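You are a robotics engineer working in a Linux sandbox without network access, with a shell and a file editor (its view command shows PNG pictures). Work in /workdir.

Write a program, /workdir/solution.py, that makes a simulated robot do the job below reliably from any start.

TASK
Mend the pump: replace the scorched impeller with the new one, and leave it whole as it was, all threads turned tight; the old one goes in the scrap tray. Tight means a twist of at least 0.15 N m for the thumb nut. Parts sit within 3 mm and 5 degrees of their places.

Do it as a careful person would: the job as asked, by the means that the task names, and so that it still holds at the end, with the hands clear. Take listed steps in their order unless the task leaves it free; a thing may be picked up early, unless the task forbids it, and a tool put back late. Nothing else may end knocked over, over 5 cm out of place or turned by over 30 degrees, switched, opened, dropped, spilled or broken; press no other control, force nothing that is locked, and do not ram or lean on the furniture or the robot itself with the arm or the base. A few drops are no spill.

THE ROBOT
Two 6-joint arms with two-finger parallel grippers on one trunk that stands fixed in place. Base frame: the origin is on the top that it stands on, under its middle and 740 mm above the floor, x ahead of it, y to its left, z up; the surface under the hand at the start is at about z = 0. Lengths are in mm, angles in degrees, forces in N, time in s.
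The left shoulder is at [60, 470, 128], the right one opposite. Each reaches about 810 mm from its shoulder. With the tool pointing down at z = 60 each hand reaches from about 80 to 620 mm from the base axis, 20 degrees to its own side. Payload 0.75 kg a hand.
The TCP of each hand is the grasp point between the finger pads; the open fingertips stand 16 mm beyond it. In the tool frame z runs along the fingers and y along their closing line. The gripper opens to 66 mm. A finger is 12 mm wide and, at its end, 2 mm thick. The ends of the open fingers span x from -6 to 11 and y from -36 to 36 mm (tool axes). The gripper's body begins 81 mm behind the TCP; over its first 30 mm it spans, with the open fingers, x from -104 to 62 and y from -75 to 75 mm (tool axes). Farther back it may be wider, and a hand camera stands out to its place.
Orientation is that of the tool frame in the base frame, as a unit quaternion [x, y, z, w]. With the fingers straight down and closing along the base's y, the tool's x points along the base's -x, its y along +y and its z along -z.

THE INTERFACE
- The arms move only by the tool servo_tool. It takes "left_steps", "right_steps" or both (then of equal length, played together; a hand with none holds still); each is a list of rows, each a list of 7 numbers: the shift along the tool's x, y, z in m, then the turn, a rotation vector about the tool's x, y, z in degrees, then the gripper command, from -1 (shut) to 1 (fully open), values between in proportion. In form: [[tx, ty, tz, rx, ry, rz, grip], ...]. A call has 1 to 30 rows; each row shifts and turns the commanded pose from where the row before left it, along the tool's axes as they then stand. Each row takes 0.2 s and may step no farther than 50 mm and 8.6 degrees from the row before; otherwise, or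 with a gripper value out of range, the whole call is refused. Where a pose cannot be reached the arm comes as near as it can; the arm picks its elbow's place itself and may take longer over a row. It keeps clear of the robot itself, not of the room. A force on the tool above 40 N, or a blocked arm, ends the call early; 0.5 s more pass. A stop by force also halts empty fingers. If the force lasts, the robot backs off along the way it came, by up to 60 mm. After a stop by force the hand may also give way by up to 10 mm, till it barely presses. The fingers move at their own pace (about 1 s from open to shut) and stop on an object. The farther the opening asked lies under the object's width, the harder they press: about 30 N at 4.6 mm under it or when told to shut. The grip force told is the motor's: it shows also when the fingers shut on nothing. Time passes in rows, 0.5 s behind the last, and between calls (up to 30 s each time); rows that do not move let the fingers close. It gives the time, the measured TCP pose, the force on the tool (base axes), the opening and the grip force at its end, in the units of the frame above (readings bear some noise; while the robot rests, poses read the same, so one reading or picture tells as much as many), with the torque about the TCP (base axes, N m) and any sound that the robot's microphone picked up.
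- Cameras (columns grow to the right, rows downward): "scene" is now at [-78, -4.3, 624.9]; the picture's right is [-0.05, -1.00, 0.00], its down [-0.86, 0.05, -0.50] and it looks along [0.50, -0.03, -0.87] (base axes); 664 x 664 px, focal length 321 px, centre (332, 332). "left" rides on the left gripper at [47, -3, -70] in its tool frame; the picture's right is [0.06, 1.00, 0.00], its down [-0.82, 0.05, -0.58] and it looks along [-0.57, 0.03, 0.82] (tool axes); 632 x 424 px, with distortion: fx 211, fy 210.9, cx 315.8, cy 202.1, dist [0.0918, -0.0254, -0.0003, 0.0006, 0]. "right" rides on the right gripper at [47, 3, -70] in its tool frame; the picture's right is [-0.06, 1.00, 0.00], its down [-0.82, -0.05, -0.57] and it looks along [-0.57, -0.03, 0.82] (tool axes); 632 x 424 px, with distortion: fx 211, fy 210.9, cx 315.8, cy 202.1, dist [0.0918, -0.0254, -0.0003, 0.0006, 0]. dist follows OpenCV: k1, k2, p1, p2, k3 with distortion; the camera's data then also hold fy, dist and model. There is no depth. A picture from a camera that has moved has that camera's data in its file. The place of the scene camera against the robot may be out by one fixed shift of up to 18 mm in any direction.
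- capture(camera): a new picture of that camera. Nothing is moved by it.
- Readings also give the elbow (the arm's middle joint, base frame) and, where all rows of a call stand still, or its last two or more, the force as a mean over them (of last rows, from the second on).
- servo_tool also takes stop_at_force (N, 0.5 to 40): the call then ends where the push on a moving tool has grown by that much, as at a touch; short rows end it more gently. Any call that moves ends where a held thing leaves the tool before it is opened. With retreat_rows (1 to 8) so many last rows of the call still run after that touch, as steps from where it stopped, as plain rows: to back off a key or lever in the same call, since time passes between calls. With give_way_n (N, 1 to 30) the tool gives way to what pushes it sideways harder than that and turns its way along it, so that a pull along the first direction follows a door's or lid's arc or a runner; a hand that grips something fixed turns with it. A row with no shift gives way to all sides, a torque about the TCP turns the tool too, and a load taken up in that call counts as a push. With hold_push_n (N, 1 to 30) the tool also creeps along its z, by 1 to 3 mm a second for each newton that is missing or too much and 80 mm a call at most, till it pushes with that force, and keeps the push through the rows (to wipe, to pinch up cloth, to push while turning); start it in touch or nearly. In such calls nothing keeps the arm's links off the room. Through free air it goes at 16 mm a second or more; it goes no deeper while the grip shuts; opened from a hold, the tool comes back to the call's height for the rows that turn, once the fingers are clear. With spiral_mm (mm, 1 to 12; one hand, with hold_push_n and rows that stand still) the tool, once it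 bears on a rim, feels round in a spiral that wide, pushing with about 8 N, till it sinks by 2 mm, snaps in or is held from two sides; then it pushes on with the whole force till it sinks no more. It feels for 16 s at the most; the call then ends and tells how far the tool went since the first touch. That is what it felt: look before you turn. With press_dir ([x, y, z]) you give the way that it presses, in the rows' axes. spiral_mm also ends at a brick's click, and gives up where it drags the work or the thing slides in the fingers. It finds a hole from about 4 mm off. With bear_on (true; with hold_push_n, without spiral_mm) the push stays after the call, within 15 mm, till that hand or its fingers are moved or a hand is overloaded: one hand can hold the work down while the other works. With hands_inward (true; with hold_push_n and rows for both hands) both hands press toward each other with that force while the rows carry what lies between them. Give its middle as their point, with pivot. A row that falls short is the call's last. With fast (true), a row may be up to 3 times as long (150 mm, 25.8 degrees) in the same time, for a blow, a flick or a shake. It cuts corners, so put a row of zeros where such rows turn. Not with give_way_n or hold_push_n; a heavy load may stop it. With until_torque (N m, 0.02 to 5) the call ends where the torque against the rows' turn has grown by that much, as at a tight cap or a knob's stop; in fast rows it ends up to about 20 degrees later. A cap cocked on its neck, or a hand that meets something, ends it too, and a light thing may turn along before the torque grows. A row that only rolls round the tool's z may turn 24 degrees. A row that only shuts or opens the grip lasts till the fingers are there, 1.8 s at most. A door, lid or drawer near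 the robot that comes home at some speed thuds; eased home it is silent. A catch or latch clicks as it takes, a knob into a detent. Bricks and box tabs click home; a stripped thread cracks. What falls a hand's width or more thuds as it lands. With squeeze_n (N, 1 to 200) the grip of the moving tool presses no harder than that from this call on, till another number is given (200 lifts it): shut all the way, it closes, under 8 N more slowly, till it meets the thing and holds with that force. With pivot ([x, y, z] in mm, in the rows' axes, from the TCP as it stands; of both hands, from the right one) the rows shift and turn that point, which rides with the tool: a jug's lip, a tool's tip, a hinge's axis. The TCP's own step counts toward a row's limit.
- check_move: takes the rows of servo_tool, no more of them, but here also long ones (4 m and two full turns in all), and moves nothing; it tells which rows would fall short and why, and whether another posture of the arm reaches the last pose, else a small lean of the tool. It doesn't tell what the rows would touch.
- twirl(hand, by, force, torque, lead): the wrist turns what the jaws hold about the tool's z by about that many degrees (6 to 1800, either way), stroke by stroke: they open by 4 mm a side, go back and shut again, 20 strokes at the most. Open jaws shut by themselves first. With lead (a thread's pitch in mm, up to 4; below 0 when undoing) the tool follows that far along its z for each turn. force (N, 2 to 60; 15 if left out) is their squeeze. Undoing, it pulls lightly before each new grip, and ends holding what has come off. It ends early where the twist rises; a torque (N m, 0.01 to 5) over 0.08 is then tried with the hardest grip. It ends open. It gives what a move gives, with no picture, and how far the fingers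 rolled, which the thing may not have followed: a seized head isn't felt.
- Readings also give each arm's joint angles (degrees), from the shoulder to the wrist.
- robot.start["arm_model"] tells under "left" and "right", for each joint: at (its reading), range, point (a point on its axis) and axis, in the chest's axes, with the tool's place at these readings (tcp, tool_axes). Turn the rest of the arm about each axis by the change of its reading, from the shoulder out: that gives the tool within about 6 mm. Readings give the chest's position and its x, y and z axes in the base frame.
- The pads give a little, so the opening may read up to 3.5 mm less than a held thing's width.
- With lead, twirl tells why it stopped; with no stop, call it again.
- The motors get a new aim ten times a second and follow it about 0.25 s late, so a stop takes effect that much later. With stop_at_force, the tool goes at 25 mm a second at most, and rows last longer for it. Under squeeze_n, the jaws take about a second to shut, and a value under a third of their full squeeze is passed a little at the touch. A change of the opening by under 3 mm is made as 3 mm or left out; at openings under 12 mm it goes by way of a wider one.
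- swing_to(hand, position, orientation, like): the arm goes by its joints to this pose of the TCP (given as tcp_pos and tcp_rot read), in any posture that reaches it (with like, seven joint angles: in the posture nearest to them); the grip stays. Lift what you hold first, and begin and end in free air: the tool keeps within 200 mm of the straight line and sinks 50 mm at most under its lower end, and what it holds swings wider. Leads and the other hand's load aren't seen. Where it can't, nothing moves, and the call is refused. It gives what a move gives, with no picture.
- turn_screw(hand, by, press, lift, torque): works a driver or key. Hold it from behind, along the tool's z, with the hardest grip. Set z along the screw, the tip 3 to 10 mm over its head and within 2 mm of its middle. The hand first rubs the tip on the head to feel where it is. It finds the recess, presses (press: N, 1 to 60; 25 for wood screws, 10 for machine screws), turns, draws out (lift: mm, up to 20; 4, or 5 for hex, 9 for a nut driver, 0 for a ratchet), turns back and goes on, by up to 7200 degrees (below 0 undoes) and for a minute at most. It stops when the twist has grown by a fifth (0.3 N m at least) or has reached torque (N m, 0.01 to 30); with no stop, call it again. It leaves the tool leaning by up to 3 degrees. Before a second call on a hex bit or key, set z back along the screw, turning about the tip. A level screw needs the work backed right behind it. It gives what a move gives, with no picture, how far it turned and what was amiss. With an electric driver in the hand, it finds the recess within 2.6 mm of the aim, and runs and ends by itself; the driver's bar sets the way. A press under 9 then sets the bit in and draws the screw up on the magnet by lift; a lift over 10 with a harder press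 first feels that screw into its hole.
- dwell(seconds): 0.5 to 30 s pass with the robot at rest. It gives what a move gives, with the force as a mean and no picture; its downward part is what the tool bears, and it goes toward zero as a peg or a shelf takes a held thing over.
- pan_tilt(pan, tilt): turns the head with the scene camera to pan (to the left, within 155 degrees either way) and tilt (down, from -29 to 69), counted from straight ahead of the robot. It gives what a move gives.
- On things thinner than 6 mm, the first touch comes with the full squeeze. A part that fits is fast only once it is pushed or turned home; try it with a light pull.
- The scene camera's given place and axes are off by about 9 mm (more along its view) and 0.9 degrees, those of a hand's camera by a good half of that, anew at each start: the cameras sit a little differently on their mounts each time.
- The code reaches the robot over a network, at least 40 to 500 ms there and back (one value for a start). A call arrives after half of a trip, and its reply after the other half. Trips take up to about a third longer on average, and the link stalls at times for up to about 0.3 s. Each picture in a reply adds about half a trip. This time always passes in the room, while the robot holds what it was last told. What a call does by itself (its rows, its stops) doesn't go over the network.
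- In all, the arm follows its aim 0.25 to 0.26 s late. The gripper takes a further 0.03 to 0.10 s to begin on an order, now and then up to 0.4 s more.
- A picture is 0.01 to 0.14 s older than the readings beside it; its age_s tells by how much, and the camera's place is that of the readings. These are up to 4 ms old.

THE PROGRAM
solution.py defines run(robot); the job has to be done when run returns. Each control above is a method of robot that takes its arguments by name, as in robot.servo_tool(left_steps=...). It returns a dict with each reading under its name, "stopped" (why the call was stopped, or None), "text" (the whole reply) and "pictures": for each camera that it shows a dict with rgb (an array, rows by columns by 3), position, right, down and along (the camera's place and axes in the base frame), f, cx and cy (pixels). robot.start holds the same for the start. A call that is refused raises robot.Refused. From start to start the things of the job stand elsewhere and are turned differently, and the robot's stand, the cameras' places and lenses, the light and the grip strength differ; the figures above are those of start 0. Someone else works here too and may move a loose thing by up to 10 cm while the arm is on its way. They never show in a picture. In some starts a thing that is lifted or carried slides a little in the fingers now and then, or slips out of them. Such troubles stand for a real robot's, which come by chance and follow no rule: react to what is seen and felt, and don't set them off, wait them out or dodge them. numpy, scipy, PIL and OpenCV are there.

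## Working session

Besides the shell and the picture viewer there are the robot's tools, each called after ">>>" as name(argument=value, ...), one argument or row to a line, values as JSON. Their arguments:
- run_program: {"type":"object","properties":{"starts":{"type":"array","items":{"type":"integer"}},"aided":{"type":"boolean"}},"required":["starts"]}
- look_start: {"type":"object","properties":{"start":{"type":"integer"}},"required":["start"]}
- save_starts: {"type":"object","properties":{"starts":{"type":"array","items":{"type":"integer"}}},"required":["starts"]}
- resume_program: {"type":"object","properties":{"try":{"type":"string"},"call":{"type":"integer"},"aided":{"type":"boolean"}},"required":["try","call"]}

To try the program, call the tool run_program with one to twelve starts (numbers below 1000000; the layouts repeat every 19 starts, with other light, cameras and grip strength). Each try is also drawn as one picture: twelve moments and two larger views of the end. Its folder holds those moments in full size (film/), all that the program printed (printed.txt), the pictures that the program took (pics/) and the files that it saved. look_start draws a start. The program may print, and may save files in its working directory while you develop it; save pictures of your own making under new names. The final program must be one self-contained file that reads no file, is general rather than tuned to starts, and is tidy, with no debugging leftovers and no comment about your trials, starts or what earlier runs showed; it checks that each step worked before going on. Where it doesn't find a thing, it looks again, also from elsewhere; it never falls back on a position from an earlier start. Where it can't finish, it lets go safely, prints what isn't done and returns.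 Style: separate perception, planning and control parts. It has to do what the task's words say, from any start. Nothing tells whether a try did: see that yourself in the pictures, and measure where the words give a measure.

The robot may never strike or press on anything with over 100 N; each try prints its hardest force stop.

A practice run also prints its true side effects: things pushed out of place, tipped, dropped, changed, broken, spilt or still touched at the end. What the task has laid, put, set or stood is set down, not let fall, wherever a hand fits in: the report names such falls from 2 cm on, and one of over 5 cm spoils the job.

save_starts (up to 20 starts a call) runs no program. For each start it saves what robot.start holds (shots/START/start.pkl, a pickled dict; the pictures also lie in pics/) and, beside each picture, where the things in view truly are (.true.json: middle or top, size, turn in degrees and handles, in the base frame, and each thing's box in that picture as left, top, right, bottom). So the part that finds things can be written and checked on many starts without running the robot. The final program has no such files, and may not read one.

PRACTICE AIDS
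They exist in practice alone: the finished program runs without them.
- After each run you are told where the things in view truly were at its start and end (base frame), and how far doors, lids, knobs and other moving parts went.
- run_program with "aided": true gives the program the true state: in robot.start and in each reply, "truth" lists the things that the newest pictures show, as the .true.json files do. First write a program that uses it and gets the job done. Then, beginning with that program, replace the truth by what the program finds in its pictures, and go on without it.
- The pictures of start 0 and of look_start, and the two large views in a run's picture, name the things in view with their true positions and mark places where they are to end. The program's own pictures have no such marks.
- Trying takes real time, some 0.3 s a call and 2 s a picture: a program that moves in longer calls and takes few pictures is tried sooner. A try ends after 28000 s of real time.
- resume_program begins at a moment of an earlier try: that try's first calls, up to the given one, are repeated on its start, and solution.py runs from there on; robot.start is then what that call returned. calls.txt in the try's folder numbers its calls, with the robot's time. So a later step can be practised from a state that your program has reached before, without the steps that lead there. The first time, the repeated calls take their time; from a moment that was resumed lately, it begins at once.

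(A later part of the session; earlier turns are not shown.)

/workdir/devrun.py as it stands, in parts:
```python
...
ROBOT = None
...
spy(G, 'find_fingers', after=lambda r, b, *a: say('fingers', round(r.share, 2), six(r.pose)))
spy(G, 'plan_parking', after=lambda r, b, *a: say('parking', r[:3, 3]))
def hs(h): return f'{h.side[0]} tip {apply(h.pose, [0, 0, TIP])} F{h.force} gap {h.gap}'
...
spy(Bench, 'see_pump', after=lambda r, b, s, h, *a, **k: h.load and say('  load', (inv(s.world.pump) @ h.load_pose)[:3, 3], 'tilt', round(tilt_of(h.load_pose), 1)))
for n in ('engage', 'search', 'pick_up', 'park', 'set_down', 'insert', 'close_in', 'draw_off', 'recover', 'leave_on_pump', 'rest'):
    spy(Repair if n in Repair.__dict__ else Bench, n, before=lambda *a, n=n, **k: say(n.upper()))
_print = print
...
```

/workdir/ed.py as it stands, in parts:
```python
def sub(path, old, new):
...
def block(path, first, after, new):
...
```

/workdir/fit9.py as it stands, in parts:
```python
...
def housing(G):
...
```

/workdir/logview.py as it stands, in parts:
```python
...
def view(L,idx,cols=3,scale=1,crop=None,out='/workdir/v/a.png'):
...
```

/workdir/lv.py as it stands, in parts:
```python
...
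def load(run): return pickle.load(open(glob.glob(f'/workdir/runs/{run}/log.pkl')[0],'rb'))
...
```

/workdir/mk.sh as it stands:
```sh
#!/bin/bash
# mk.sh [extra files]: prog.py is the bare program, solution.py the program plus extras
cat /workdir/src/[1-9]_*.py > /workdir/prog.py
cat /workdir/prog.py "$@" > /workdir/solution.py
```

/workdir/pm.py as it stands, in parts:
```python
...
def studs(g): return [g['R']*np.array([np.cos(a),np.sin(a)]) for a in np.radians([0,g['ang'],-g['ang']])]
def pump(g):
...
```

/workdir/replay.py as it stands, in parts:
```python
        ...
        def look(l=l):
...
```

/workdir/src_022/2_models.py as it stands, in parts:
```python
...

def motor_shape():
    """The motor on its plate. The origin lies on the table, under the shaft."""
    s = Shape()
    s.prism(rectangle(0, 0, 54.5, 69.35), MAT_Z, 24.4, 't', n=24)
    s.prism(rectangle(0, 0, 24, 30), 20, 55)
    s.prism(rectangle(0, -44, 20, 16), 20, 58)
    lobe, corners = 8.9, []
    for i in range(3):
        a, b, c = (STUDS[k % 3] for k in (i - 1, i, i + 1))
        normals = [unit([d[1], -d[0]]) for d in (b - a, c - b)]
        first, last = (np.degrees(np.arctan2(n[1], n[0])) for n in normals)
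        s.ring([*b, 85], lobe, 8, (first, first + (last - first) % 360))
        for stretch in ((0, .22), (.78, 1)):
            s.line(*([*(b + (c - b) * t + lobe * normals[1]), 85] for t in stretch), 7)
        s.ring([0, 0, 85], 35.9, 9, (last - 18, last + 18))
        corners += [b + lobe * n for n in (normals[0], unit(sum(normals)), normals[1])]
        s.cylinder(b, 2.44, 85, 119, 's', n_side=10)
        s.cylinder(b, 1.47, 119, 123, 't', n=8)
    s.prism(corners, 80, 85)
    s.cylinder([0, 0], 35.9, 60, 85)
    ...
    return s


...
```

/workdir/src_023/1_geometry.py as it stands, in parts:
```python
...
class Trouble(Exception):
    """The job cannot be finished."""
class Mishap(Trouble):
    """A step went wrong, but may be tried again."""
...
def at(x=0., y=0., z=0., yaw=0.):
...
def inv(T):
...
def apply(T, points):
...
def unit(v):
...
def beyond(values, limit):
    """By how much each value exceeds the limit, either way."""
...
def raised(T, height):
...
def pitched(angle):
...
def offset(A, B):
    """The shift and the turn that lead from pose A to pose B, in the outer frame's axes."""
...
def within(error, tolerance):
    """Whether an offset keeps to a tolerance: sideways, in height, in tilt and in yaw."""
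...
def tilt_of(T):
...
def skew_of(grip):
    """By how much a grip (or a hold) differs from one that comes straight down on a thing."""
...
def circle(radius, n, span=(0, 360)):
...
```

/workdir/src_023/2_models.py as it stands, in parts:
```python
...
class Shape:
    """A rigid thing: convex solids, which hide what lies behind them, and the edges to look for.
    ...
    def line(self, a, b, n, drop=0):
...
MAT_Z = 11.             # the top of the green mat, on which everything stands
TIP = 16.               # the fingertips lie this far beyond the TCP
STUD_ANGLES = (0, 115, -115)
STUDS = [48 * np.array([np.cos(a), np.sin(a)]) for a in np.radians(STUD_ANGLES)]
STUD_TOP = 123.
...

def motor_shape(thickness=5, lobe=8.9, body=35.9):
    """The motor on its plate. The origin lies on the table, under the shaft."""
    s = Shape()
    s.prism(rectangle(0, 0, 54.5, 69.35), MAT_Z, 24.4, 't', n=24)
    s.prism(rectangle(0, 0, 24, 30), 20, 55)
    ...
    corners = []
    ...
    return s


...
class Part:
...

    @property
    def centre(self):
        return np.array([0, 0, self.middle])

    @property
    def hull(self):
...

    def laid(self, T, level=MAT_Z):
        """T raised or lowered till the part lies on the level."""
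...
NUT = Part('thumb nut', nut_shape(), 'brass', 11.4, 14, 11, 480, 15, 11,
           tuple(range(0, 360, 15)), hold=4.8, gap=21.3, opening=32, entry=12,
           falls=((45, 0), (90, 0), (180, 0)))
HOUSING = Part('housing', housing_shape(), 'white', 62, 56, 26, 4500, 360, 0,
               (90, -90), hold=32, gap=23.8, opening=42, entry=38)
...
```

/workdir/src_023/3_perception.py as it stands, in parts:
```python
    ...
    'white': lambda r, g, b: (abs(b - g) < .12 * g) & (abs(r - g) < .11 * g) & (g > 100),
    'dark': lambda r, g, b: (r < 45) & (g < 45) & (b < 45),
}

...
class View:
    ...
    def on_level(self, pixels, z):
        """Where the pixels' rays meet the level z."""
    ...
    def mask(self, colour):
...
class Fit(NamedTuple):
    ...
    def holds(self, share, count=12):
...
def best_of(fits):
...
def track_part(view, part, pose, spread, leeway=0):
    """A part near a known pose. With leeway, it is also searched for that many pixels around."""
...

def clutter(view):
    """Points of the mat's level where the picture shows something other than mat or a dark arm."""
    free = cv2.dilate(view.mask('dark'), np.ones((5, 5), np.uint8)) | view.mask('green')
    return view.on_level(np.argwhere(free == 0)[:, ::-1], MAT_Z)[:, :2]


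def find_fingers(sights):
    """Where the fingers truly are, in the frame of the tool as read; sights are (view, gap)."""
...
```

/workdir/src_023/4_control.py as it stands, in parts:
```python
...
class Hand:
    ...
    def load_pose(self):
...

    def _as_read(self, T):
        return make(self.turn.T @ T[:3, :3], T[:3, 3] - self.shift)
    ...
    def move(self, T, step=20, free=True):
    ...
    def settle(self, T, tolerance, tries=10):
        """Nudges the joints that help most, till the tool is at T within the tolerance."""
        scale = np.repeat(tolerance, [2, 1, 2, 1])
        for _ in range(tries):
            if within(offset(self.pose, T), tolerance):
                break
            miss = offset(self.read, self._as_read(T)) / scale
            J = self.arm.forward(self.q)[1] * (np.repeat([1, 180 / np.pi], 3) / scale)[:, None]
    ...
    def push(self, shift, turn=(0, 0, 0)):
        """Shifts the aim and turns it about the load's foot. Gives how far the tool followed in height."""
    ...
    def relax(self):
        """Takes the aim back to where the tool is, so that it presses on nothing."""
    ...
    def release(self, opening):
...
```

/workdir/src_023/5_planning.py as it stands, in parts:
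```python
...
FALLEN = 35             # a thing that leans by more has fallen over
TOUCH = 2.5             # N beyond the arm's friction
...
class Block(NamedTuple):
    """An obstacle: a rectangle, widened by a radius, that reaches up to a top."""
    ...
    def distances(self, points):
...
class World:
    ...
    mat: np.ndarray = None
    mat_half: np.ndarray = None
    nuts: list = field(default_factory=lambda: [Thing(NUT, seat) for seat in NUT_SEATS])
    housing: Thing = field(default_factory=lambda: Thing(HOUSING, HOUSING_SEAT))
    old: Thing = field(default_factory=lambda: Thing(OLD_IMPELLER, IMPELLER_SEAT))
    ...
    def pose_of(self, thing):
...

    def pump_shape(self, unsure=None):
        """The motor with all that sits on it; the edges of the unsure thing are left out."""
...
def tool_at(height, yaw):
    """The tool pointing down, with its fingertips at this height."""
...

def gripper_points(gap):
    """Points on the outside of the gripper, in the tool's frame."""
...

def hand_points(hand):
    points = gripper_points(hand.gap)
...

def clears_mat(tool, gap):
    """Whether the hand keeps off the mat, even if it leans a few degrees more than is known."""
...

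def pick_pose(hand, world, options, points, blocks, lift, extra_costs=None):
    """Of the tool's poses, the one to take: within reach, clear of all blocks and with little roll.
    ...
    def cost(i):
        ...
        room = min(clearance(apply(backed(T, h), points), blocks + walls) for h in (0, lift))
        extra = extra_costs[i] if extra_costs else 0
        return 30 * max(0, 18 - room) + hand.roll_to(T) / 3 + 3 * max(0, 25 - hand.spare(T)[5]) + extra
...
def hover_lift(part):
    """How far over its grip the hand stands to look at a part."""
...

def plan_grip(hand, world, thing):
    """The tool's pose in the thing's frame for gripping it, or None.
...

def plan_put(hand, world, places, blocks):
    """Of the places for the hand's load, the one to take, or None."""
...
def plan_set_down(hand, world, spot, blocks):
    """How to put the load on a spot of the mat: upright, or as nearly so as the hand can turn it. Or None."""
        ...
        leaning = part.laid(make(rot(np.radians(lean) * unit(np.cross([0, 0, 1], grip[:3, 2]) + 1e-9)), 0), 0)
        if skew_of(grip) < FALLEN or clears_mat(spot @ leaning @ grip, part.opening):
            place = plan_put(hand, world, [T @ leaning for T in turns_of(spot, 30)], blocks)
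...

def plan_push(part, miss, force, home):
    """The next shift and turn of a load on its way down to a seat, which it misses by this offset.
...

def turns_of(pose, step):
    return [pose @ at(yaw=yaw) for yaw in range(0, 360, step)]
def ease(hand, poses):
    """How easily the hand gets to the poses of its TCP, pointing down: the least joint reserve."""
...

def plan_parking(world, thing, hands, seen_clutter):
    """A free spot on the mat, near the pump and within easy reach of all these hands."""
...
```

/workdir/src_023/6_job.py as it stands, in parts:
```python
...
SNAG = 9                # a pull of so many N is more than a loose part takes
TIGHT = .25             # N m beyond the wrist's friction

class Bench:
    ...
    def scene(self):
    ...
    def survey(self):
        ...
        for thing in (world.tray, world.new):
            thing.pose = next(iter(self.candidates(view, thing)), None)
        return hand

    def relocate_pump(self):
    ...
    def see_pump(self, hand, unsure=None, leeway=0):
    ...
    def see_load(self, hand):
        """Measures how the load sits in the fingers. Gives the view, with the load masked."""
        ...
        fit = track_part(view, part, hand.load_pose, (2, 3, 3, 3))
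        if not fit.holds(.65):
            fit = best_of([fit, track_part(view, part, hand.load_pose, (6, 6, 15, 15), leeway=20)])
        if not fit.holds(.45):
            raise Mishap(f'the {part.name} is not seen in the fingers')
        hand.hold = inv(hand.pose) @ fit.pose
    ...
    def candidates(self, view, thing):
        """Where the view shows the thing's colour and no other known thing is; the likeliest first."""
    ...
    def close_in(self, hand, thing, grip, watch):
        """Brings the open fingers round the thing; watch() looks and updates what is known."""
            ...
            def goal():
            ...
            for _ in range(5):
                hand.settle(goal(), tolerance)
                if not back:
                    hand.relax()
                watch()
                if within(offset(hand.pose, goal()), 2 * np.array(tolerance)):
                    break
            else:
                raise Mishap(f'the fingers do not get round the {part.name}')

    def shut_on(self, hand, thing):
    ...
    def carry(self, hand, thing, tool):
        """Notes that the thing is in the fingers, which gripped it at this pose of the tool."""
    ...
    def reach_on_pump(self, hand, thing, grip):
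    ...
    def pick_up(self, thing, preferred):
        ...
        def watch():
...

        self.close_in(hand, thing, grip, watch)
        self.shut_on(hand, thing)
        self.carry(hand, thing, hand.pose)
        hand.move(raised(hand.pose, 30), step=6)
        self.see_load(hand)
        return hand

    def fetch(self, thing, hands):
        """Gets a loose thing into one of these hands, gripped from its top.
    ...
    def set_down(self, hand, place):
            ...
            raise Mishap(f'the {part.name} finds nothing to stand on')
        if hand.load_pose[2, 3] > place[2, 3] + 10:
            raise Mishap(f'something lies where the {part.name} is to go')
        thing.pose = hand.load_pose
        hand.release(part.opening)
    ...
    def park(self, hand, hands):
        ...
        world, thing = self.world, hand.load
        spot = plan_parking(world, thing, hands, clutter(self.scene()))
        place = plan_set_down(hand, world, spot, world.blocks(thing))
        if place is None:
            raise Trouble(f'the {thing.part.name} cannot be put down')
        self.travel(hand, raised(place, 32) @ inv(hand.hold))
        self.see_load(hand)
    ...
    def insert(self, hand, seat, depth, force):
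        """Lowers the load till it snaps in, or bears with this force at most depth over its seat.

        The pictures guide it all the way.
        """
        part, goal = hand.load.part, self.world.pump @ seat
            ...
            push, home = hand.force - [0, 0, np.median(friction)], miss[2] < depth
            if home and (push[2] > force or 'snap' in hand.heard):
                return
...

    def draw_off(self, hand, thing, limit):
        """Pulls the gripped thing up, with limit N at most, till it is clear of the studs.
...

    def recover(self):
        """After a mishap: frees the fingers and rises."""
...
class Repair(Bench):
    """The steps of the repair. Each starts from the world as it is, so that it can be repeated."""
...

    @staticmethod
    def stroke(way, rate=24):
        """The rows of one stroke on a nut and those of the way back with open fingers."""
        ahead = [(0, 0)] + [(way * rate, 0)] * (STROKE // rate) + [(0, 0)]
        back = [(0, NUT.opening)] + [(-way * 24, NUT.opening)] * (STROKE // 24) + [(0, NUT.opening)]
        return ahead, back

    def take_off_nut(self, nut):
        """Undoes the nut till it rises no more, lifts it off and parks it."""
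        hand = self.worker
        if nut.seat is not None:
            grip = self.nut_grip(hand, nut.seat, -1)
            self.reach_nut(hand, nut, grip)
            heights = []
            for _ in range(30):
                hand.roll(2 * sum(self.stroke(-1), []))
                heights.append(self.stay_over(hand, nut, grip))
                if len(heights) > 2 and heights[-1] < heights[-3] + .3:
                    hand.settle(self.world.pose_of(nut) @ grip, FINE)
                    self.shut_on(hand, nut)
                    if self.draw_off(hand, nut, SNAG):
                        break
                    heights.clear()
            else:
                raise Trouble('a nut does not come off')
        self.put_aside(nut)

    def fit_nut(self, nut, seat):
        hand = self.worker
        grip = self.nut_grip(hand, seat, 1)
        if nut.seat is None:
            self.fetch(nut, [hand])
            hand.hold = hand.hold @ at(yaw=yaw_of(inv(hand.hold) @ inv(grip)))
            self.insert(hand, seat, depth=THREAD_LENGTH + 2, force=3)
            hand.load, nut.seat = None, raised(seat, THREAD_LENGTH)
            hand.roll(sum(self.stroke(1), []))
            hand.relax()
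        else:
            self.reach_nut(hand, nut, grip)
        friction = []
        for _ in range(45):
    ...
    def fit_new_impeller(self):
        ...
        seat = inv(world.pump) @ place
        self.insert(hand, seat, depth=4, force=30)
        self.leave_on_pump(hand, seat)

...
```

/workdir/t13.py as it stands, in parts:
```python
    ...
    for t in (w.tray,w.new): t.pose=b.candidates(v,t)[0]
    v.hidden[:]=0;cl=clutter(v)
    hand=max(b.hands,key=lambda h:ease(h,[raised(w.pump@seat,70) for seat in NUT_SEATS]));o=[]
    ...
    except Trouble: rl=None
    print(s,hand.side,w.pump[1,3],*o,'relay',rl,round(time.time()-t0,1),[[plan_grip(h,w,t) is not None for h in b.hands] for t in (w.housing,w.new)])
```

```bash
cd /workdir; cat ed.py; cat > e1.py <<'E'
from ed import *
M,P,C,L,J='2_models.py','3_perception.py','4_control.py','5_planning.py','6_job.py'
sub(M,'''def motor_shape(thickness=5, lobe=8.9, body=35.9):
    """The motor on its plate. The origin lies on the table, under the shaft."""
    s = Shape()
''','''def motor_shape():
    """The motor on its plate. The origin lies on the table, under the shaft."""
    s, thickness, lobe, body = Shape(), 6, 8.8, 35.9
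''')
sub(M,'''STUD_ANGLES =''','''PAD = np.array([3.5, 0, TIP - 4.5])     # between the ends of the pads, in the tool's frame
STUD_ANGLES =''')
sub(P,"""    'dark': lambda r, g, b: (r < 45) & (g < 45) & (b < 45),
""","""    'wood': lambda r, g, b: (r > .9 * g) & (r > 1.1 * b) & (r > 50),
""")
block(P,'def clutter(view):','def find_fingers','''def clutter(view):
    """Points of the mat's level where the picture shows wood: pegs, rails and the bench."""
    return view.on_level(np.argwhere(view.mask('wood'))[:, ::-1], MAT_Z)[:, :2]


''')
# ---- control
sub(C,'''        """Nudges the joints that help most, till the tool is at T within the tolerance."""''',
'''        """Nudges the joints that help most, till the tool is at T within the tolerance or is blocked."""''')
sub(C,'''            if within(offset(self.pose, T), tolerance):
                break
            miss''','''            if self.blocked or within(offset(self.pose, T), tolerance):
                break
            miss''')
sub(C,'''    def _as_read(self, T):''','''    @property
    def blocked(self):
        return abs(self.force[2]) > 9 or np.hypot(*self.force[:2]) > 13

    def _as_read(self, T):''')
# ---- planning
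sub(L,'''    mat_half: np.ndarray = None
''','''    mat_half: np.ndarray = None
    clutter: np.ndarray = None      # points of the mat's level that are better kept away from
''')
sub(L,'''    def pump_shape(self, unsure=None):''','''    def from_clutter(self, points):
        return cKDTree(self.clutter).query(points[..., :2])[0]

    def avoid(self, points):
        self.clutter = np.vstack([self.clutter, points[..., :2]])

    def pump_shape(self, unsure=None):''')
block(L,'def gripper_points(gap):','def hand_points','''def fingertips(gap):
    return np.array([[PAD[0], side * (gap / 2 + 1), TIP] for side in (1, -1)])


def gripper_points(gap):
    """Points on the outside of the gripper, in the tool's frame."""
    points = []
    for back in range(0, 97, 8):
        widths = np.clip([-2.5 - .38 * back, PAD[0], 9.5 + .25 * back], -28, 28)
        sides = np.outer((1, -1), (gap / 2, gap / 2 + min(2 + .43 * back, 27))).ravel()
        points += itertools.product(widths, sides, [TIP - back])
    points += itertools.product((-25, 0, 25), np.linspace(-77, 77, 11), [-80])
    points += itertools.product((38, 50, 62), (-10, 10), [-72])
    points += itertools.product(np.linspace(-115, -45, 6), (-30, -10, 10, 30), (-100, -150))
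    return np.vstack([points, circle(45, 12) + [0, 0, -200]])


''')
block(L,'def clears_mat','def pick_pose','''def over_mat(tool, gap):
    """How far the hand keeps off the mat, even if it leans a few degrees more than is known."""
    points = gripper_points(gap)
    return (apply(tool, points)[:, 2] - MAT_Z - .13 * (TIP - points[:, 2])).min()


''')
block(L,'def plan_grip','def plan_put','''def most_level(pose, grips):
    """Those grips in which the fingers close most nearly on a level line."""
    slopes = np.array([abs((pose @ grip)[2, 1]) for grip in grips])
    return list(itertools.compress(grips, slopes < slopes.min() + .1))


def fallen_grips(part, pose):
    """Grips across the waist of a part that has fallen over, with the fingers clear of the mat."""
    lying, grips = part.laid(pose), []
    for grip in most_level(pose, [at(z=part.hold + 4, yaw=yaw) @ pitched(pitch) @ at(*-PAD)
                                  for yaw in range(0, 360, 15) for pitch in range(0, 360, 10)]):
        rise = max(0, 1.5 - over_mat(lying @ grip, part.opening))
        if rise < 4.5:
            grips.append(inv(lying) @ raised(lying @ grip, rise))
    return grips


def plan_grip(hand, world, thing):
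    """The tool's pose in the thing's frame for gripping it, as nearly from its top as may be. Or None."""
    part, pose = thing.part, world.pose_of(thing)
    if tilt_of(pose) > FALLEN:
        grips = fallen_grips(part, pose)
    else:
        grips = most_level(pose, [tool_at(part.hold, yaw) for yaw in part.grips])
    tools, costs, blocks = [pose @ grip for grip in grips], [4 * skew_of(grip) for grip in grips], []
    if grips and thing.seat is None:
        room = world.from_clutter(np.array([apply(T, fingertips(part.opening)) for T in tools])).min(1)
        costs, blocks = costs + 10 * np.maximum(0, 18 - room), world.blocks(thing)
    best = pick_pose(hand, world, tools, gripper_points(part.opening), blocks, hover_lift(part), costs)
    return None if best is None else grips[best]


''')
sub(L,"extra = extra_costs[i] if extra_costs else 0","extra = 0 if extra_costs is None else extra_costs[i]")
sub(L,"or clears_mat(spot @ leaning @ grip, part.opening):","or over_mat(spot @ leaning @ grip, part.opening) > -1:")
block(L,'def plan_push','def turns_of','''def giving_way(force, limit=3):
    """The shift that eases a sideways force."""
    return .3 * beyond(force[:2], limit)


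def plan_push(part, miss, force, home):
    """The next shift and turn of a load on its way down to a seat, which it misses by this offset.

    Where it bears on a rim it is kept there lightly and drawn across the middle, till it drops in.
    """
    bears = force[2] > TOUCH
    if miss[2] < part.entry - 5:
        sideways = giving_way(force)
    else:
        sideways = .4 * beyond(force[:2], 5) - (unit(miss[:2]) if bears else .5 * miss[:2])
    if bears and not home:
        down = np.clip(.4 * (2.5 * TOUCH - force[2]), -2, 1.5)
    else:
        down = 1 if -1 < miss[2] - part.entry < 4 and np.hypot(*miss[:2]) > .8 else 3
    return [*sideways, -down], -.3 * beyond(miss[3:], .5)


''')
s=open('src/'+L).read();i=s.index('def plan_parking')
open('src/'+L,'w').write(s[:i]+'''def plan_parking(world, thing, hands):
    """A free spot on the mat, near the pump and within easy reach of all these hands. Or None.

    Nuts leave the best spot for the housing free.
    """
    part, blocks = thing.part, world.blocks(thing)
    if part is NUT and world.housing.seat is not None:
        reserved = plan_parking(world, world.housing, hands)
        blocks += [] if reserved is None else [Block(reserved, 0, HOUSING.radius)]
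    grid = np.mgrid[-world.mat_half[0]:world.mat_half[0]:10, -world.mat_half[1]:world.mat_half[1]:10]
    spots = apply(world.mat, np.pad(grid.reshape(2, -1).T, ((0, 0), (0, 1))))
    for hand in hands:
        spots = spots[np.hypot(*(spots - hand.arm.points[0])[:, :2].T) < hand.arm.span]
    inset = np.array([world.inset(spot) for spot in spots]) - part.radius
    room = np.min([block.distances(spots) for block in blocks], 0) - part.radius
    tidy = world.from_clutter(spots) - part.radius
    from_pump = np.hypot(*(spots - world.pump[:3, 3])[:, :2].T)
    wishes = (inset, 40), (room, 42), (tidy, 25), (from_pump, 150)
    cost = from_pump + 20 * sum(np.maximum(0, wanted - value) for value, wanted in wishes)
    for margin, reserve in ((0, 20), (0, 10), (-.25 * part.radius, 10)):
        for i in np.argsort(cost):
            spot = at(*spots[i])
            tools = [raised(spot, part.hold + TIP + h) for h in (0, 70)]
            if min(inset[i], room[i] - 10, tidy[i] - 4) > margin and all(ease(h, tools) > reserve for h in hands):
                return spot
    return None
''')
# ---- job
sub(J,'''            thing.pose = next(iter(self.candidates(view, thing)), None)
        return hand''','''            thing.pose = next(iter(self.candidates(view, thing)), None)
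        world.clutter = clutter(view)
        return hand''')
sub(J,'''        if not fit.holds(.65):
            fit = best_of([fit, track_part(view, part, hand.load_pose, (6, 6, 15, 15), leeway=20)])
''','''        if not fit.holds(.65):
            slid = [hand.pose @ at(z=depth) @ hand.hold for depth in np.arange(0, part.height - part.hold, 5)]
            fit = best_of([fit, *(track_part(view, part, T, (6, 6, 15, 15), leeway=20) for T in slid)])
''')
sub(J,'''                hand.settle(goal(), tolerance)
                if not back:
                    hand.relax()
                watch()
                if within(offset(hand.pose, goal()), 2 * np.array(tolerance)):
                    break
            else:
''','''                hand.settle(goal(), tolerance)
                if hand.blocked or not back:
                    hand.relax()
                watch()
                if within(offset(hand.pose, goal()), 2 * np.array(tolerance)):
                    break
            else:
''')
sub(J,'''        self.close_in(hand, thing, grip, watch)
        self.shut_on(hand, thing)
        self.carry(hand, thing, hand.pose)
''','''        try:
            self.close_in(hand, thing, grip, watch)
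            self.shut_on(hand, thing)
        except Mishap:
            world.avoid(apply(thing.pose @ grip, fingertips(part.opening)))
            raise
        self.carry(hand, thing, hand.pose)
''')
sub(J,'''        if hand.load_pose[2, 3] > place[2, 3] + 10:
''','''        if hand.load_pose[2, 3] > place[2, 3] + 10:
            self.world.avoid(place[:3, 3])
''')
sub(J,'''        spot = plan_parking(world, thing, hands, clutter(self.scene()))
        place = plan_set_down(hand, world, spot, world.blocks(thing))
        if place is None:
            raise Trouble(f'the {thing.part.name} cannot be put down')
''','''        spot = plan_parking(world, thing, hands)
        place = None if spot is None else plan_set_down(hand, world, spot, world.blocks(thing))
        if place is None:
            raise Trouble(f'there is no spot to put the {thing.part.name} down')
''')
sub(J,'''        """Lowers the load till it snaps in, or bears with this force at most depth over its seat.

        The pictures guide it all the way.
        """''','''        """Lowers the load, guided by pictures, till it bears with this force at most depth over its seat."""''')
sub(J,"if home and (push[2] > force or 'snap' in hand.heard):","if home and push[2] > force:")
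block(J,'    def draw_off','    def recover','''    @staticmethod
    def holds_fast(hand):
        """Tries the gripped thing with a light pull."""
        hand.relax()
        start = hand.pose[2, 3]
        for _ in range(10):
            hand.push([0, 0, 1.5])
            if hand.pose[2, 3] > start + 3:
                break
            if -hand.force[2] > FAST:
                return True
        return False

    def press_home(self, hand):
        """Presses the load onto its seat, harder each time, till it holds fast."""
        for force in (17, 21, 25, 29, 33):
            for _ in range(25):
                hand.push([*giving_way(hand.force), -2.5 if hand.force[2] < force - 5 else -1.5])
                if hand.force[2] > force or 'snap' in hand.heard:
                    break
            if self.holds_fast(hand):
                return
        raise Mishap(f'the {hand.load.part.name} does not snap on')

    def draw_off(self, hand, thing, limit):
        """Pulls the gripped thing up, with limit N at most, till it is clear of the studs.

        If it holds fast it is let go on its seat. Gives whether it came off.
        """
        start, seat = hand.pose, thing.seat
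        for _ in range(50):
            way, pull = offset(start, hand.pose), -hand.force[2]
            if not hand.load and way[2] > 4 and pull < SNAG:
                self.carry(hand, thing, start)
            if pull > (SNAG if hand.load else limit) or not hand.load and way[2] > 9:
                break
            if seat[2, 3] + way[2] > STUD_TOP + 5:
                self.see_load(hand)
                return True
            if hand.load:
                hand.push([*(giving_way(hand.force) - .4 * way[:2]), 4])
            else:
                hand.push([*giving_way(hand.force, 2), 2.5])
        hand.move(start, step=3, free=False)
        hand.release(thing.part.opening)
        thing.seat = seat
        return False

''')
sub(J,'''TIGHT = .25 ''','''FAST = 7                # a push fit that bears this pull has snapped on
TIGHT = .25 ''')
sub(J,'''        self.insert(hand, seat, depth=4, force=30)
''','''        self.insert(hand, seat, depth=4, force=6)
        self.press_home(hand)
''')
E
python e1.py && sed -i "s/'insert', 'close_in'/'insert', 'press_home', 'holds_fast', 'close_in'/; s/say('parking', r\[:3, 3\])/say('parking', None if r is None else r[:3, 3])/" devrun.py && ./mk.sh devrun.py cfg.py && sed -i 's/v.hidden\[:\]=0;cl=clutter(v)/w.clutter=clutter(v)/; s/,cl)/)/g; s/    try: rl=.*/    rl=plan_parking(w,w.new,b.hands);rl=rl if rl is None else rl[:2,3]-[0,w.pump[1,3]]/; /except Trouble/d' t13.py && sed -i 's/print(s,hand.side/print(s,round(w.from_clutter(np.array([274,w.pump[1,3]+150]))),hand.side/' t13.py && python t13.py
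```

```text
def sub(path, old, new):
    path='/workdir/src/'+path
    s=open(path).read()
    assert s.count(old)==1, (path, old, s.count(old))
    open(path,'w').write(s.replace(old,new))
def block(path, first, after, new):
    path='/workdir/src/'+path
    s=open(path).read()
    assert s.count(first)==1, (path, first, s.count(first))
    a=s.index(first); b=s.index(after,a+1) if after else len(s)
    open(path,'w').write(s[:a]+new+s[b:])
0 3 left 20.0 [425.  37.] [294. 256.] [354. 287.] [375. 167.] relay [396. -23.] 0.9 [[True, False], [True, False]]
1 3 right -80.0 [427.  29.] [ 392. -222.] [ 452. -251.] [ 410. -102.] relay [236. 145.] 0.9 [[False, True], [True, False]]
2 0 right -130.0 [428.  25.] [397.  94.] [326. 143.] [ 409. -105.] relay [245. 192.] 0.3 [[False, True], [True, True]]
3 1 right -130.0 [417. -61.] [ 377. -121.] [447.  -1.] [397. 109.] relay [247. 189.] 0.5 [[False, True], [True, True]]
4 1 left 20.0 [427.  36.] [247. 187.] [277. 247.] [377. 166.] relay [366. -24.] 0.7 [[True, False], [True, True]]
5 3 left 20.0 [427.  36.] [267. 206.] [297. 266.] [377. 166.] relay [386. -24.] 1.1 [[True, False], [True, False]]
6 1 right -130.0 [377. 114.] [426.  34.] [317. 145.] [ 405. -106.] relay [247. 185.] 0.4 [[False, True], [True, True]]
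7 2 left 20.0 [426.  36.] [255. 196.] [285. 256.] [375. 166.] relay [396. -24.] 0.9 [[True, False], [True, False]]
8 2 left 20.0 [425.  43.] [244. 182.] [274. 252.] [364. 173.] relay [395. -17.] 0.9 [[True, False], [True, True]]
9 1 left 20.0 [417.  60.] [248. 191.] [278. 251.] [368. 170.] relay [396. -20.] 1.0 [[True, False], [True, True]]
10 1 right -30.0 [ 396. -233.] [ 427. -293.] [ 446. -213.] [ 416. -113.] relay [396.  27.] 1.3 [[False, True], [True, False]]
11 1 left 20.0 [427.  36.] [249. 217.] [437.  96.] [368. 196.] relay [386. -24.] 1.0 [[True, False], [True, False]]
12 2 left 20.0 [426.  35.] [285. 194.] [255. 254.] [395. 155.] relay [386. -25.] 0.9 [[True, False], [True, False]]
13 1 left 20.0 [426.  37.] [326. 277.] [236. 147.] [376. 167.] relay [396. -23.] 0.8 [[True, False], [True, False]]
14 1 left 20.0 [427.  36.] [247. 186.] [277. 246.] [377. 166.] relay [386. -24.] 1.1 [[True, False], [True, True]]
15 4 right -30.0 [ 393. -222.] [ 394. -292.] [ 453. -251.] [ 412. -102.] relay [391.  28.] 1.3 [[False, True], [True, False]]
16 2 right -80.0 [425.  35.] [ 401. -235.] [233. 141.] [ 418. -115.] relay [293. 122.] 0.9 [[False, True], [True, True]]
17 1 left 20.0 [352. 132.] [412.  72.] [442. 132.] [391. 242.] relay [392. -18.] 1.0 [[True, False], [True, False]]
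18 1 left 20.0 [423.  45.] [241. 172.] [260. 242.] [361. 174.] relay [394. -16.] 0.9 [[True, False], [True, False]]
```

```bash
cd /workdir; cat > xw.py <<'E'
RESUME, LAST, TRIES, LEAVE = ('023_start53', 1), 2, 1, False
def xw(self, nut):
    hand, th = self.worker, self.world.housing
    grip = plan_grip(hand, self.world, th)
    self.reach_on_pump(hand, th, grip); self.close_in(hand, th, grip, lambda: self.see_pump(hand)); self.shut_on(hand, th)
    start = hand.pose
    for i in range(22):
        hand.push([*giving_way(hand.force, 2), 2.5]); hand.look()
        t = {x['name']: x for x in ROBOT.truth}
        _print(i, hand.force, offset(start, hand.pose)[:3], [(t[n]['centre'], t[n]['tilt']) for n in ('pump motor', 'pump housing') if n in t])
        if -hand.force[2] > 36 or hand.pose[2, 3] > start[2, 3] + 9: break
    hand.move(start, step=3, free=False); hand.release(42)
Repair.take_off_nut = xw
E
./mk.sh devrun.py xw.py; (timeout 550 python replay.py '02[23]*' > o1.txt 2>&1 &)
```

```text
(no output)
```

>>> resume_program(
  try="023_start53",
  call=11,
  aided=true,
)

```text
start 53: the program ran to its end; ended at 59 s after 48 calls; force stops 0; side effects: none; picture: runs/024_start53/film.png
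truly, at the start (base frame, mm): pump housing middle [273.0, -30.0, 113.0], turned -90.0 degrees; new impeller middle [195.0, 146.0, 20.0], turned 101.0 degrees; thumb nut middle [327.0, -30.0, 118.0], turned -90.0 degrees; thumb nut middle [259.0, 14.0, 118.0], turned -90.0 degrees; thumb nut middle [259.0, -73.0, 118.0], turned -90.0 degrees; pump scrap top [281.0, -245.0, 15.0], turned -90.0 degrees; scrap tray middle [281.0, -245.0, 25.0], turned -90.0 degrees; pump motor middle [280.0, -30.0, 67.0], turned -90.0 degrees; pump job board middle [341.0, -30.0, 17.0], turned -90.0 degrees; pump leaflet middle [620.0, -305.0, 133.0], turned -89.0 degrees
truly, at the end (base frame, mm): pump housing middle [268.0, -36.0, 113.0], turned -90.0 degrees; new impeller middle [195.0, 146.0, 20.0], turned 101.0 degrees; thumb nut middle [322.0, -36.0, 118.0], turned -90.0 degrees; thumb nut middle [254.0, 8.0, 118.0], turned -90.0 degrees; thumb nut middle [254.0, -79.0, 118.0], turned -90.0 degrees; pump scrap top [281.0, -245.0, 15.0], turned -90.0 degrees; pump motor middle [275.0, -36.0, 67.0], turned -90.0 degrees; pump job board middle [341.0, -30.0, 17.0], turned -90.0 degrees; scrap tray middle [281.0, -245.0, 25.0], turned -90.0 degrees; pump leaflet middle [620.0, -305.0, 133.0], turned -89.0 degrees
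1 take off nut 1 call 11 | 0 [ 0.1  0.7 -1.4] [-0.  -0.   0.1] [([280.0, -30.0, 67.0], 0), ([273.0, -30.0, 113.0], 0)]
1 [-0.6  1.  -9.7] [ 0.   -0.01  0.09] [([280.0, -30.0, 67.0], 0), ([273.0, -30.0, 113.0], 0)]
2 [ -0.2   0.9 -10.7] [-0.29 -0.4   0.11] [([280.0, -30.0, 67.0], 0), ([273.0, -30.0, 113.0], 0)]
3 [ -1.   -1.  -13.9] [-0.91 -0.8   0.09] [([279.0, -31.0, 67.0], 0), ([272.0, -31.0, 113.0], 0)]
4 [ -1.3  -2.5 -15.2] [-1.29 -1.79  0.2 ] [([279.0, -32.0, 67.0], 0), ([272.0, -32.0, 113.0], 0)]
5 [ -2.5  -3.4 -17.2] [-1.7  -2.69  0.22] [([278.0, -33.0, 67.0], 0), ([271.0, -33.0, 113.0], 0)]
6 [ -3.7  -5.4 -19.5] [-2.3  -3.7   0.51] [([278.0, -34.0, 67.0], 0), ([271.0, -34.0, 113.0], 0)]
7 [ -1.7  -3.2 -18.1] [-2.3  -3.91  0.6 ] [([277.0, -34.0, 67.0], 0), ([271.0, -34.0, 113.0], 0)]
8 [ -2.4  -5.3 -20. ] [-2.69 -5.18  1.  ] [([277.0, -35.0, 68.0], 1), ([270.0, -35.0, 114.0], 1)]
9 [ -2.8  -4.7 -20.5] [-2.98 -5.56  0.94] [([276.0, -36.0, 68.0], 1), ([270.0, -36.0, 114.0], 1)]
10 [ -2.7  -5.4 -24.1] [-3.42 -6.33  2.3 ] [([276.0, -37.0, 69.0], 1), ([270.0, -37.0, 115.0], 1)]
11 [ -1.6  -2.1 -22.7] [-3.5  -6.7   2.62] [([275.0, -37.0, 69.0], 1), ([269.0, -37.0, 116.0], 1)]
12 [ -1.9  -4.3 -24. ] [-3.5 -7.2  4.2] [([275.0, -38.0, 71.0], 1), ([269.0, -38.0, 117.0], 1)]
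13 [ -1.   -2.9 -23.6] [-3.87 -7.99  4.51] [([275.0, -39.0, 71.0], 1), ([269.0, -38.0, 118.0], 1)]
14 [ -1.4  -3.4 -24. ] [-3.68 -7.79  7.2 ] [([275.0, -38.0, 74.0], 1), ([269.0, -38.0, 120.0], 1)]
15 [ -1.7  -3.6 -24.2] [-3.89 -8.11  8.79] [([275.0, -39.0, 75.0], 1), ([269.0, -39.0, 122.0], 1)]
16 [ -2.5  -3.4 -24. ] [-3.99 -8.41 10.21] [([275.0, -39.0, 77.0], 1), ([269.0, -39.0, 123.0], 1)]
DONE 58.4 96
   (call 59, pic 19)
```

```bash
cd /workdir; awk '/===== 5/,/===== 6/' runs/023_start45/trace.txt | awk '/DRAW_OFF/,0' | grep -E "heard|push|PRINT|follow" | head -40 | cut -c1-150; for r in 41 43 44 53; do echo $r; awk '/===== 5/,/===== 6/' runs/023_start$r/trace.txt | awk '/DRAW_OFF/,0' | grep -E "heard|push|PRINT" | head -11 | cut -c1-150; done; cat o1.txt
```

```text
[286 t517 p78]   push [0.  0.  2.5] [0 0 0] r tip [273.44  17.57  91.09] F[-1.1 -3.5 -2.7] gap 42.7
[287 t518 p78]   push [ 0.11 -0.15  2.5 ] [0 0 0] r tip [273.35  17.57  91.11] F[ 0.4 -0.1 -5.9] gap 42.7
[288 t519 p78]   push [ 0.15 -0.01  2.5 ] [0 0 0] r tip [273.19  17.33  91.11] F[-0.6 -1.2 -7.2] gap 42.7
[289 t520 p78]   push [0.19 0.07 2.5 ] [0 0 0] r tip [272.65  16.66  91.3 ] F[-1.8 -2.6 -9.6] gap 42.7
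[290 t521 p78]   push [0.39 0.31 2.5 ] [0 0 0] r tip [272.07  15.61  91.21] F[ -1.8  -3.8 -11.8] gap 42.7
[291 t522 p78]   push [0.6  0.43 2.5 ] [0 0 0] r tip [271.91  15.63  91.2 ] F[ -3.3  -5.3 -12.5] gap 42.7
[292 t522 p78]   push [ 0.55 -0.05  2.5 ] [0 0 0] r tip [271.87  15.27  91.6 ] F[ -2.4  -7.9 -14.4] gap 42.7
[293 t523 p78]   push [ 0.64 -0.71  2.5 ] [0 0 0] r tip [272.32  14.4   92.59] F[ -3.   -8.3 -15.1] gap 42.7
[294 t524 p78]   push [ 0.44 -0.51  2.5 ] [0 0 0] r tip [272.51  13.27  93.43] F[ -4.1  -7.6 -21.3] gap 42.7
[295 t525 p78]   push [0.02 0.13 2.5 ] [0 0 0] r tip [273.52  12.88  95.91] F[ -2.6  -8.6 -21.9] gap 41.8
[296 t526 p78]   follow 3 r tip [271.35  16.32  92.49] F[ 1.1 -0.3  5.2] gap 41.8 err [-2.27 -1.17  1.21] j [ 67.  40.  53.  -2.  87. -31.]
[298 t528 p78] PRINT the scorched impeller does not come off; trying again
[301 t534 p78]   follow 12 r tip [272.15  18.6  136.78] F[-2.4 -6.3 -2.2] gap 61.8 err [ 0.08  0.98 -1.3 ] j [ 67.  40.  44.  -2.  95. -31.]
[303 t536 p78]   follow 3 r tip [273.99  16.46 135.68] F[2.5 6.4 1.1] gap 51.9 err [ 0.19  0.49 -2.62] j [ 67.  40.  43.  -2.  96. -32.]
[305 t539 p79]   follow 6 r tip [273.23  16.71 108.26] F[2.2 5.9 1.6] gap 51.9 err [-0.6   0.82 -4.04] j [ 67.  40.  50.  -2.  90. -32.]
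[311 t545 p80]   follow 6 r tip [273.34  15.67  90.99] F[0.3 2.7 0.4] gap 51.9 err [-0.49 -0.31  0.19] j [ 67.  39.  55.  -2.  86. -32.]
[316 t550 p81]   push [0.   1.08 2.5 ] [0 0 0] r tip [273.7   16.58  90.94] F[ -0.8  -2.  -13.7] gap 42.7
[317 t551 p81]   push [0.04 0.05 2.5 ] [0 0 0] r tip [273.05  15.87  91.11] F[ -1.3  -2.6 -15.2] gap 42.7
[318 t552 p81]   push [0.29 0.29 2.5 ] [0 0 0] r tip [272.61  15.05  90.75] F[ -1.6  -4.  -16.3] gap 42.7
[319 t552 p81]   push [0.44 0.27 2.5 ] [0 0 0] r tip [272.35  14.77  90.95] F[ -2.9  -4.9 -18.7] gap 42.7
[320 t553 p81]   push [0.53 0.09 2.5 ] [0 0 0] r tip [272.27  14.55  91.26] F[ -2.3  -7.2 -20.5] gap 42.7
[321 t554 p81]   push [ 0.53 -0.57  2.5 ] [0 0 0] r tip [272.44  13.8   92.16] F[ -3.   -7.8 -21.1] gap 42.7
[322 t555 p81]   push [ 0.45 -0.47  2.5 ] [0 0 0] r tip [272.54  13.49  92.74] F[ -3.3  -8.4 -21.6] gap 42.7
[323 t556 p81]   push [ 0.31 -0.53  2.5 ] [0 0 0] r tip [273.    12.36  94.15] F[ -4.1  -8.1 -21.4] gap 42.7
[324 t557 p81] REPLY None ['heard: pop']
[324 t557 p81]   push [-0.13 -0.01  2.5 ] [0 0 0] r tip [273.87  15.96 103.15] F[ 0.2 -1.4 -2.4] gap 42.7
[325 t558 p81]   push [-0.11  0.17  4.  ] [0 0 0] r tip [274.32  16.74 107.63] F[-0.1 -0.5 -1.4] gap 42.7
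[326 t558 p81]   push [-0.28 -0.11  4.  ] [0 0 0] r tip [274.12  16.35 111.15] F[-0.6 -1.6 -1.1] gap 42.7
[327 t559 p81]   push [-0.2   0.04  4.  ] [0 0 0] r tip [274.12  16.24 116.14] F[-0.1 -1.4 -1.2] gap 42.7
[328 t560 p81]   push [-0.2   0.09  4.  ] [0 0 0] r tip [274.34  16.53 122.23] F[ 0.  -2.1 -2.5] gap 42.7
[329 t561 p81]   push [-0.28 -0.02  4.  ] [0 0 0] r tip [274.06  15.99 125.05] F[-1.5 -0.5 -1.4] gap 42.7
[330 t562 p81]   push [-0.17  0.19  4.  ] [0 0 0] r tip [274.17  16.28 131.04] F[-1.  -2.  -1.7] gap 42.7
[332 t566 p82]   follow 14 r tip [ 274.78 -194.65   67.92] F[2.2 2.3 0. ] gap 42.7 err [-1.56  2.91  5.75] j [ 53.   5. 112.  -2.  61. -46.]
[334 t569 p83]   follow 8 r tip [ 278.89 -197.26   33.05] F[-0.7  0.5  0.9] gap 42.7 err [0.28 0.27 3.21] j [ 53.   9. 115.  -2.  55. -46.]
[335 t570 p83]   push [ 0.   0.  -2.5] [0 0 0] r tip [ 278.97 -197.37   31.14] F[ 0.6 -0.3  0.5] gap 42.7
[336 t571 p83]   push [ 0.   0.  -2.5] [0 0 0] r tip [ 278.99 -197.64   28.38] F[-0.2  1.1  2.1] gap 42.7
[337 t572 p83]   push [ 0.   0.  -2.5] [0 0 0] r tip [ 279.27 -197.58   25.95] F[0.2 0.6 0.7] gap 42.7
[338 t572 p83]   push [ 0.   0.  -2.5] [0 0 0] r tip [ 279.58 -197.27   22.93] F[-0.8  0.8  2. ] gap 42.7
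[339 t573 p83]   push [ 0.   0.  -2.5] [0 0 0] r tip [ 279.26 -197.84   20.52] F[1.  1.  1.4] gap 42.7
[340 t574 p83]   push [ 0.   0.  -2.5] [0 0 0] r tip [ 279.66 -197.76   18.62] F[-1.3 -0.2  5. ] gap 42.7
41
[267 t525 p77]   push [0.  0.  2.5] [0 0 0] r tip [ 279.43 -128.74   91.55] F[ 0.   1.  -3.6] gap 42.0
[268 t526 p77]   push [-0.   0.   2.5] [0 0 0] r tip [ 279.42 -128.66   91.76] F[ 1.4  1.7 -9.2] gap 41.9
[269 t527 p77]   push [ 0.   -0.03  2.5 ] [0 0 0] r tip [ 278.17 -130.06   91.65] F[ -0.3   0.8 -14.1] gap 41.9
[270 t528 p77]   push [0.48 0.48 2.5 ] [0 0 0] r tip [ 277.46 -131.53   92.16] F[ -1.6  -1.4 -16.8] gap 41.9
[271 t529 p77]   push [0.73 1.02 2.5 ] [0 0 0] r tip [ 276.92 -132.3    92.77] F[ -1.6  -3.  -19.2] gap 41.9
[272 t530 p77] REPLY None ['heard: pop']
[272 t530 p77]   push [0.92 1.28 2.5 ] [0 0 0] r tip [ 277.06 -131.39   97.98] F[-6.1 -7.4 -4.4] gap 41.9
[273 t531 p77]   push [-0.08 -0.43  4.  ] [0 0 0] r tip [ 277.05 -131.38  100.67] F[-4.4 -6.1 -5. ] gap 41.9
[274 t532 p77]   push [ 0.42 -0.05  4.  ] [0 0 0] r tip [ 278.29 -129.43  104.56] F[-0.6 -0.7 -1.3] gap 41.9
[275 t533 p77]   push [0.36 0.12 4.  ] [0 0 0] r tip [ 280.04 -126.8   109.21] F[-0.2  0.  -1.9] gap 41.9
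[276 t534 p77]   push [-0.32 -0.88  4.  ] [0 0 0] r tip [ 279.84 -127.59  112.88] F[-0.2 -0.8 -1.6] gap 41.9
43
[316 t541 p81]   push [0.  0.  2.5] [0 0 0] r tip [282.6   30.92  90.62] F[-1.  -0.4 -5. ] gap 42.8
[317 t542 p81]   push [-0.01  0.01  2.5 ] [0 0 0] r tip [282.54  30.67  90.7 ] F[ -0.9  -0.2 -10.9] gap 42.8
[318 t543 p81]   push [0.  0.1 2.5] [0 0 0] r tip [282.2   30.17  90.71] F[ -0.8  -0.6 -12.6] gap 42.8
[319 t544 p81]   push [0.12 0.25 2.5 ] [0 0 0] r tip [281.37  29.52  90.7 ] F[ -1.3  -1.9 -14. ] gap 42.8
[320 t544 p81]   push [0.44 0.49 2.5 ] [0 0 0] r tip [281.14  29.22  90.8 ] F[ -2.1  -3.1 -16.2] gap 42.8
[321 t545 p81]   push [0.52 0.54 2.5 ] [0 0 0] r tip [281.27  29.21  90.92] F[ -2.3  -4.9 -17.4] gap 42.8
[322 t546 p81]   push [ 0.44 -0.05  2.5 ] [0 0 0] r tip [281.44  28.72  91.22] F[ -4.1  -6.3 -17.4] gap 42.8
[323 t547 p81]   push [ 0.03 -0.3   2.5 ] [0 0 0] r tip [281.61  27.8   92.23] F[ -3.6  -7.  -19.4] gap 42.8
[324 t548 p81] REPLY None ['heard: pop']
[324 t548 p81]   push [ 0.1  -0.17  2.5 ] [0 0 0] r tip [281.93  29.06  98.73] F[-2.6 -4.3 -3.3] gap 42.8
[325 t549 p81]   push [0.16 0.17 4.  ] [0 0 0] r tip [282.66  30.15 103.61] F[-0.9 -0.6 -1.2] gap 42.8
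44
[264 t532 p74]   push [0.  0.  2.5] [0 0 0] r tip [ 276.09 -121.52   90.78] F[-0.2  0.3 -4.7] gap 42.8
[265 t533 p74]   push [-0.04  0.01  2.5 ] [0 0 0] r tip [ 275.98 -121.53   90.89] F[  0.6   3.5 -10.4] gap 42.8
[266 t534 p74]   push [0.   0.16 2.5 ] [0 0 0] r tip [ 274.9  -122.98   90.78] F[ -0.8   0.1 -12.6] gap 42.8
[267 t535 p74]   push [0.41 0.54 2.5 ] [0 0 0] r tip [ 274.45 -123.94   91.27] F[ -1.2  -1.1 -15.1] gap 42.8
[268 t536 p74]   push [0.57 0.88 2.5 ] [0 0 0] r tip [ 274.38 -124.98   92.37] F[ -2.7  -3.9 -16.8] gap 42.8
[269 t537 p74]   push [0.57 0.98 2.5 ] [0 0 0] r tip [ 274.72 -124.88   93.39] F[ -2.5  -5.2 -20.7] gap 42.8
[270 t538 p74] REPLY None ['heard: pop']
[270 t538 p74]   push [0.42 0.52 2.5 ] [0 0 0] r tip [ 275.01 -121.96   99.09] F[-4.4 -5.4 -4. ] gap 42.8
[271 t540 p74]   push [-0.12 -0.67  4.  ] [0 0 0] r tip [ 274.61 -121.9   101.38] F[-3.6 -2.2 -4.1] gap 42.8
[272 t540 p74]   push [0.26 0.   4.  ] [0 0 0] r tip [ 276.77 -120.19  105.38] F[-0.3 -0.1 -1.8] gap 42.8
[273 t542 p74]   push [-0.39 -0.64  4.  ] [0 0 0] r tip [ 276.94 -120.55  108.18] F[-0.5  0.8 -2.3] gap 42.8
53
[283 t535 p77]   push [0.  0.  2.5] [0 0 0] r tip [276.95 -26.94  90.29] F[ 0.   0.1 -4.3] gap 42.7
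[284 t536 p77]   push [0.04 0.01 2.5 ] [0 0 0] r tip [276.94 -26.95  90.29] F[ -1.   -0.6 -11.4] gap 42.7
[285 t537 p77]   push [0.04 0.   2.5 ] [0 0 0] r tip [276.48 -27.59  90.58] F[ -1.1  -2.1 -13.6] gap 42.7
[286 t538 p77]   push [0.21 0.21 2.5 ] [0 0 0] r tip [275.96 -27.92  90.59] F[ -2.1  -0.6 -16.1] gap 42.7
[287 t538 p77]   push [0.41 0.34 2.5 ] [0 0 0] r tip [275.4  -28.49  90.77] F[ -1.7  -3.  -18.3] gap 42.7
[288 t539 p77] REPLY None ['heard: pop']
[288 t539 p77]   push [0.61 0.54 2.5 ] [0 0 0] r tip [275.88 -28.15  95.89] F[-2.8 -6.3 -3.1] gap 42.7
[289 t540 p77]   push [ 0.41 -0.62  4.  ] [0 0 0] r tip [275.64 -28.21  98.78] F[-3.3 -4.  -4.1] gap 42.7
[290 t541 p77]   push [0.4  0.08 4.  ] [0 0 0] r tip [276.61 -26.37 103.77] F[-0.8 -1.1 -1.7] gap 42.7
[291 t542 p77]   push [ 0.12 -0.31  4.  ] [0 0 0] r tip [277.64 -25.75 108.07] F[-1.4 -1.4 -1.3] gap 42.7
[292 t543 p77]   push [-0.28 -0.55  4.  ] [0 0 0] r tip [277.39 -26.71 109.29] F[-0.5 -0.3 -2.3] gap 42.7
022_start22 6 mean [-0.8 -0.7  0.9] max [0.9 1.  1.3]
022_start23 5 mean [ 1.5 -1.2 -1.2] max [2.1 1.5 1.5]
022_start27 7 mean [ 0.3 -1.2 -0.6] max [1.3 1.9 1.2]
022_start28 10 mean [ 0.2  0.5 -0.1] max [0.8 1.  0.4]
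022_start29 7 mean [-1.3 -0.1  0.9] max [1.9 0.8 1.3]
022_start33 10 mean [ 2.2 -1.3 -1.4] max [2.7 2.2 1.8]
022_start36 10 mean [ 2.7 -1.  -1.6] max [3.6 1.4 2.1]
022_start37 5 mean [ 0.4 -0.3 -0.5] max [0.7 0.6 0.9]
023_start40 5 mean [-0.8 -0.9  0.7] max [0.9 1.1 1.1]
023_start41 5 mean [-0.2 -0.2 -0.5] max [0.6 0.4 1. ]
023_start44 9 mean [-0.4  0.   0.9] max [0.9 0.5 1.3]
023_start45 5 mean [ 0.2 -0.2 -0.5] max [0.6 0.6 1.1]
023_start46 39 mean [ 1.   0.  -0.8] max [3.4 1.3 2. ]
023_start49 4 mean [ 0.1  0.1 -0.3] max [0.7 0.6 0.5]
023_start51 25 mean [ 1.4  0.9 -0.6] max [2.6 2.2 1.6]
023_start53 5 mean [-0.5 -0.4  0.6] max [0.7 0.8 1.2]
```

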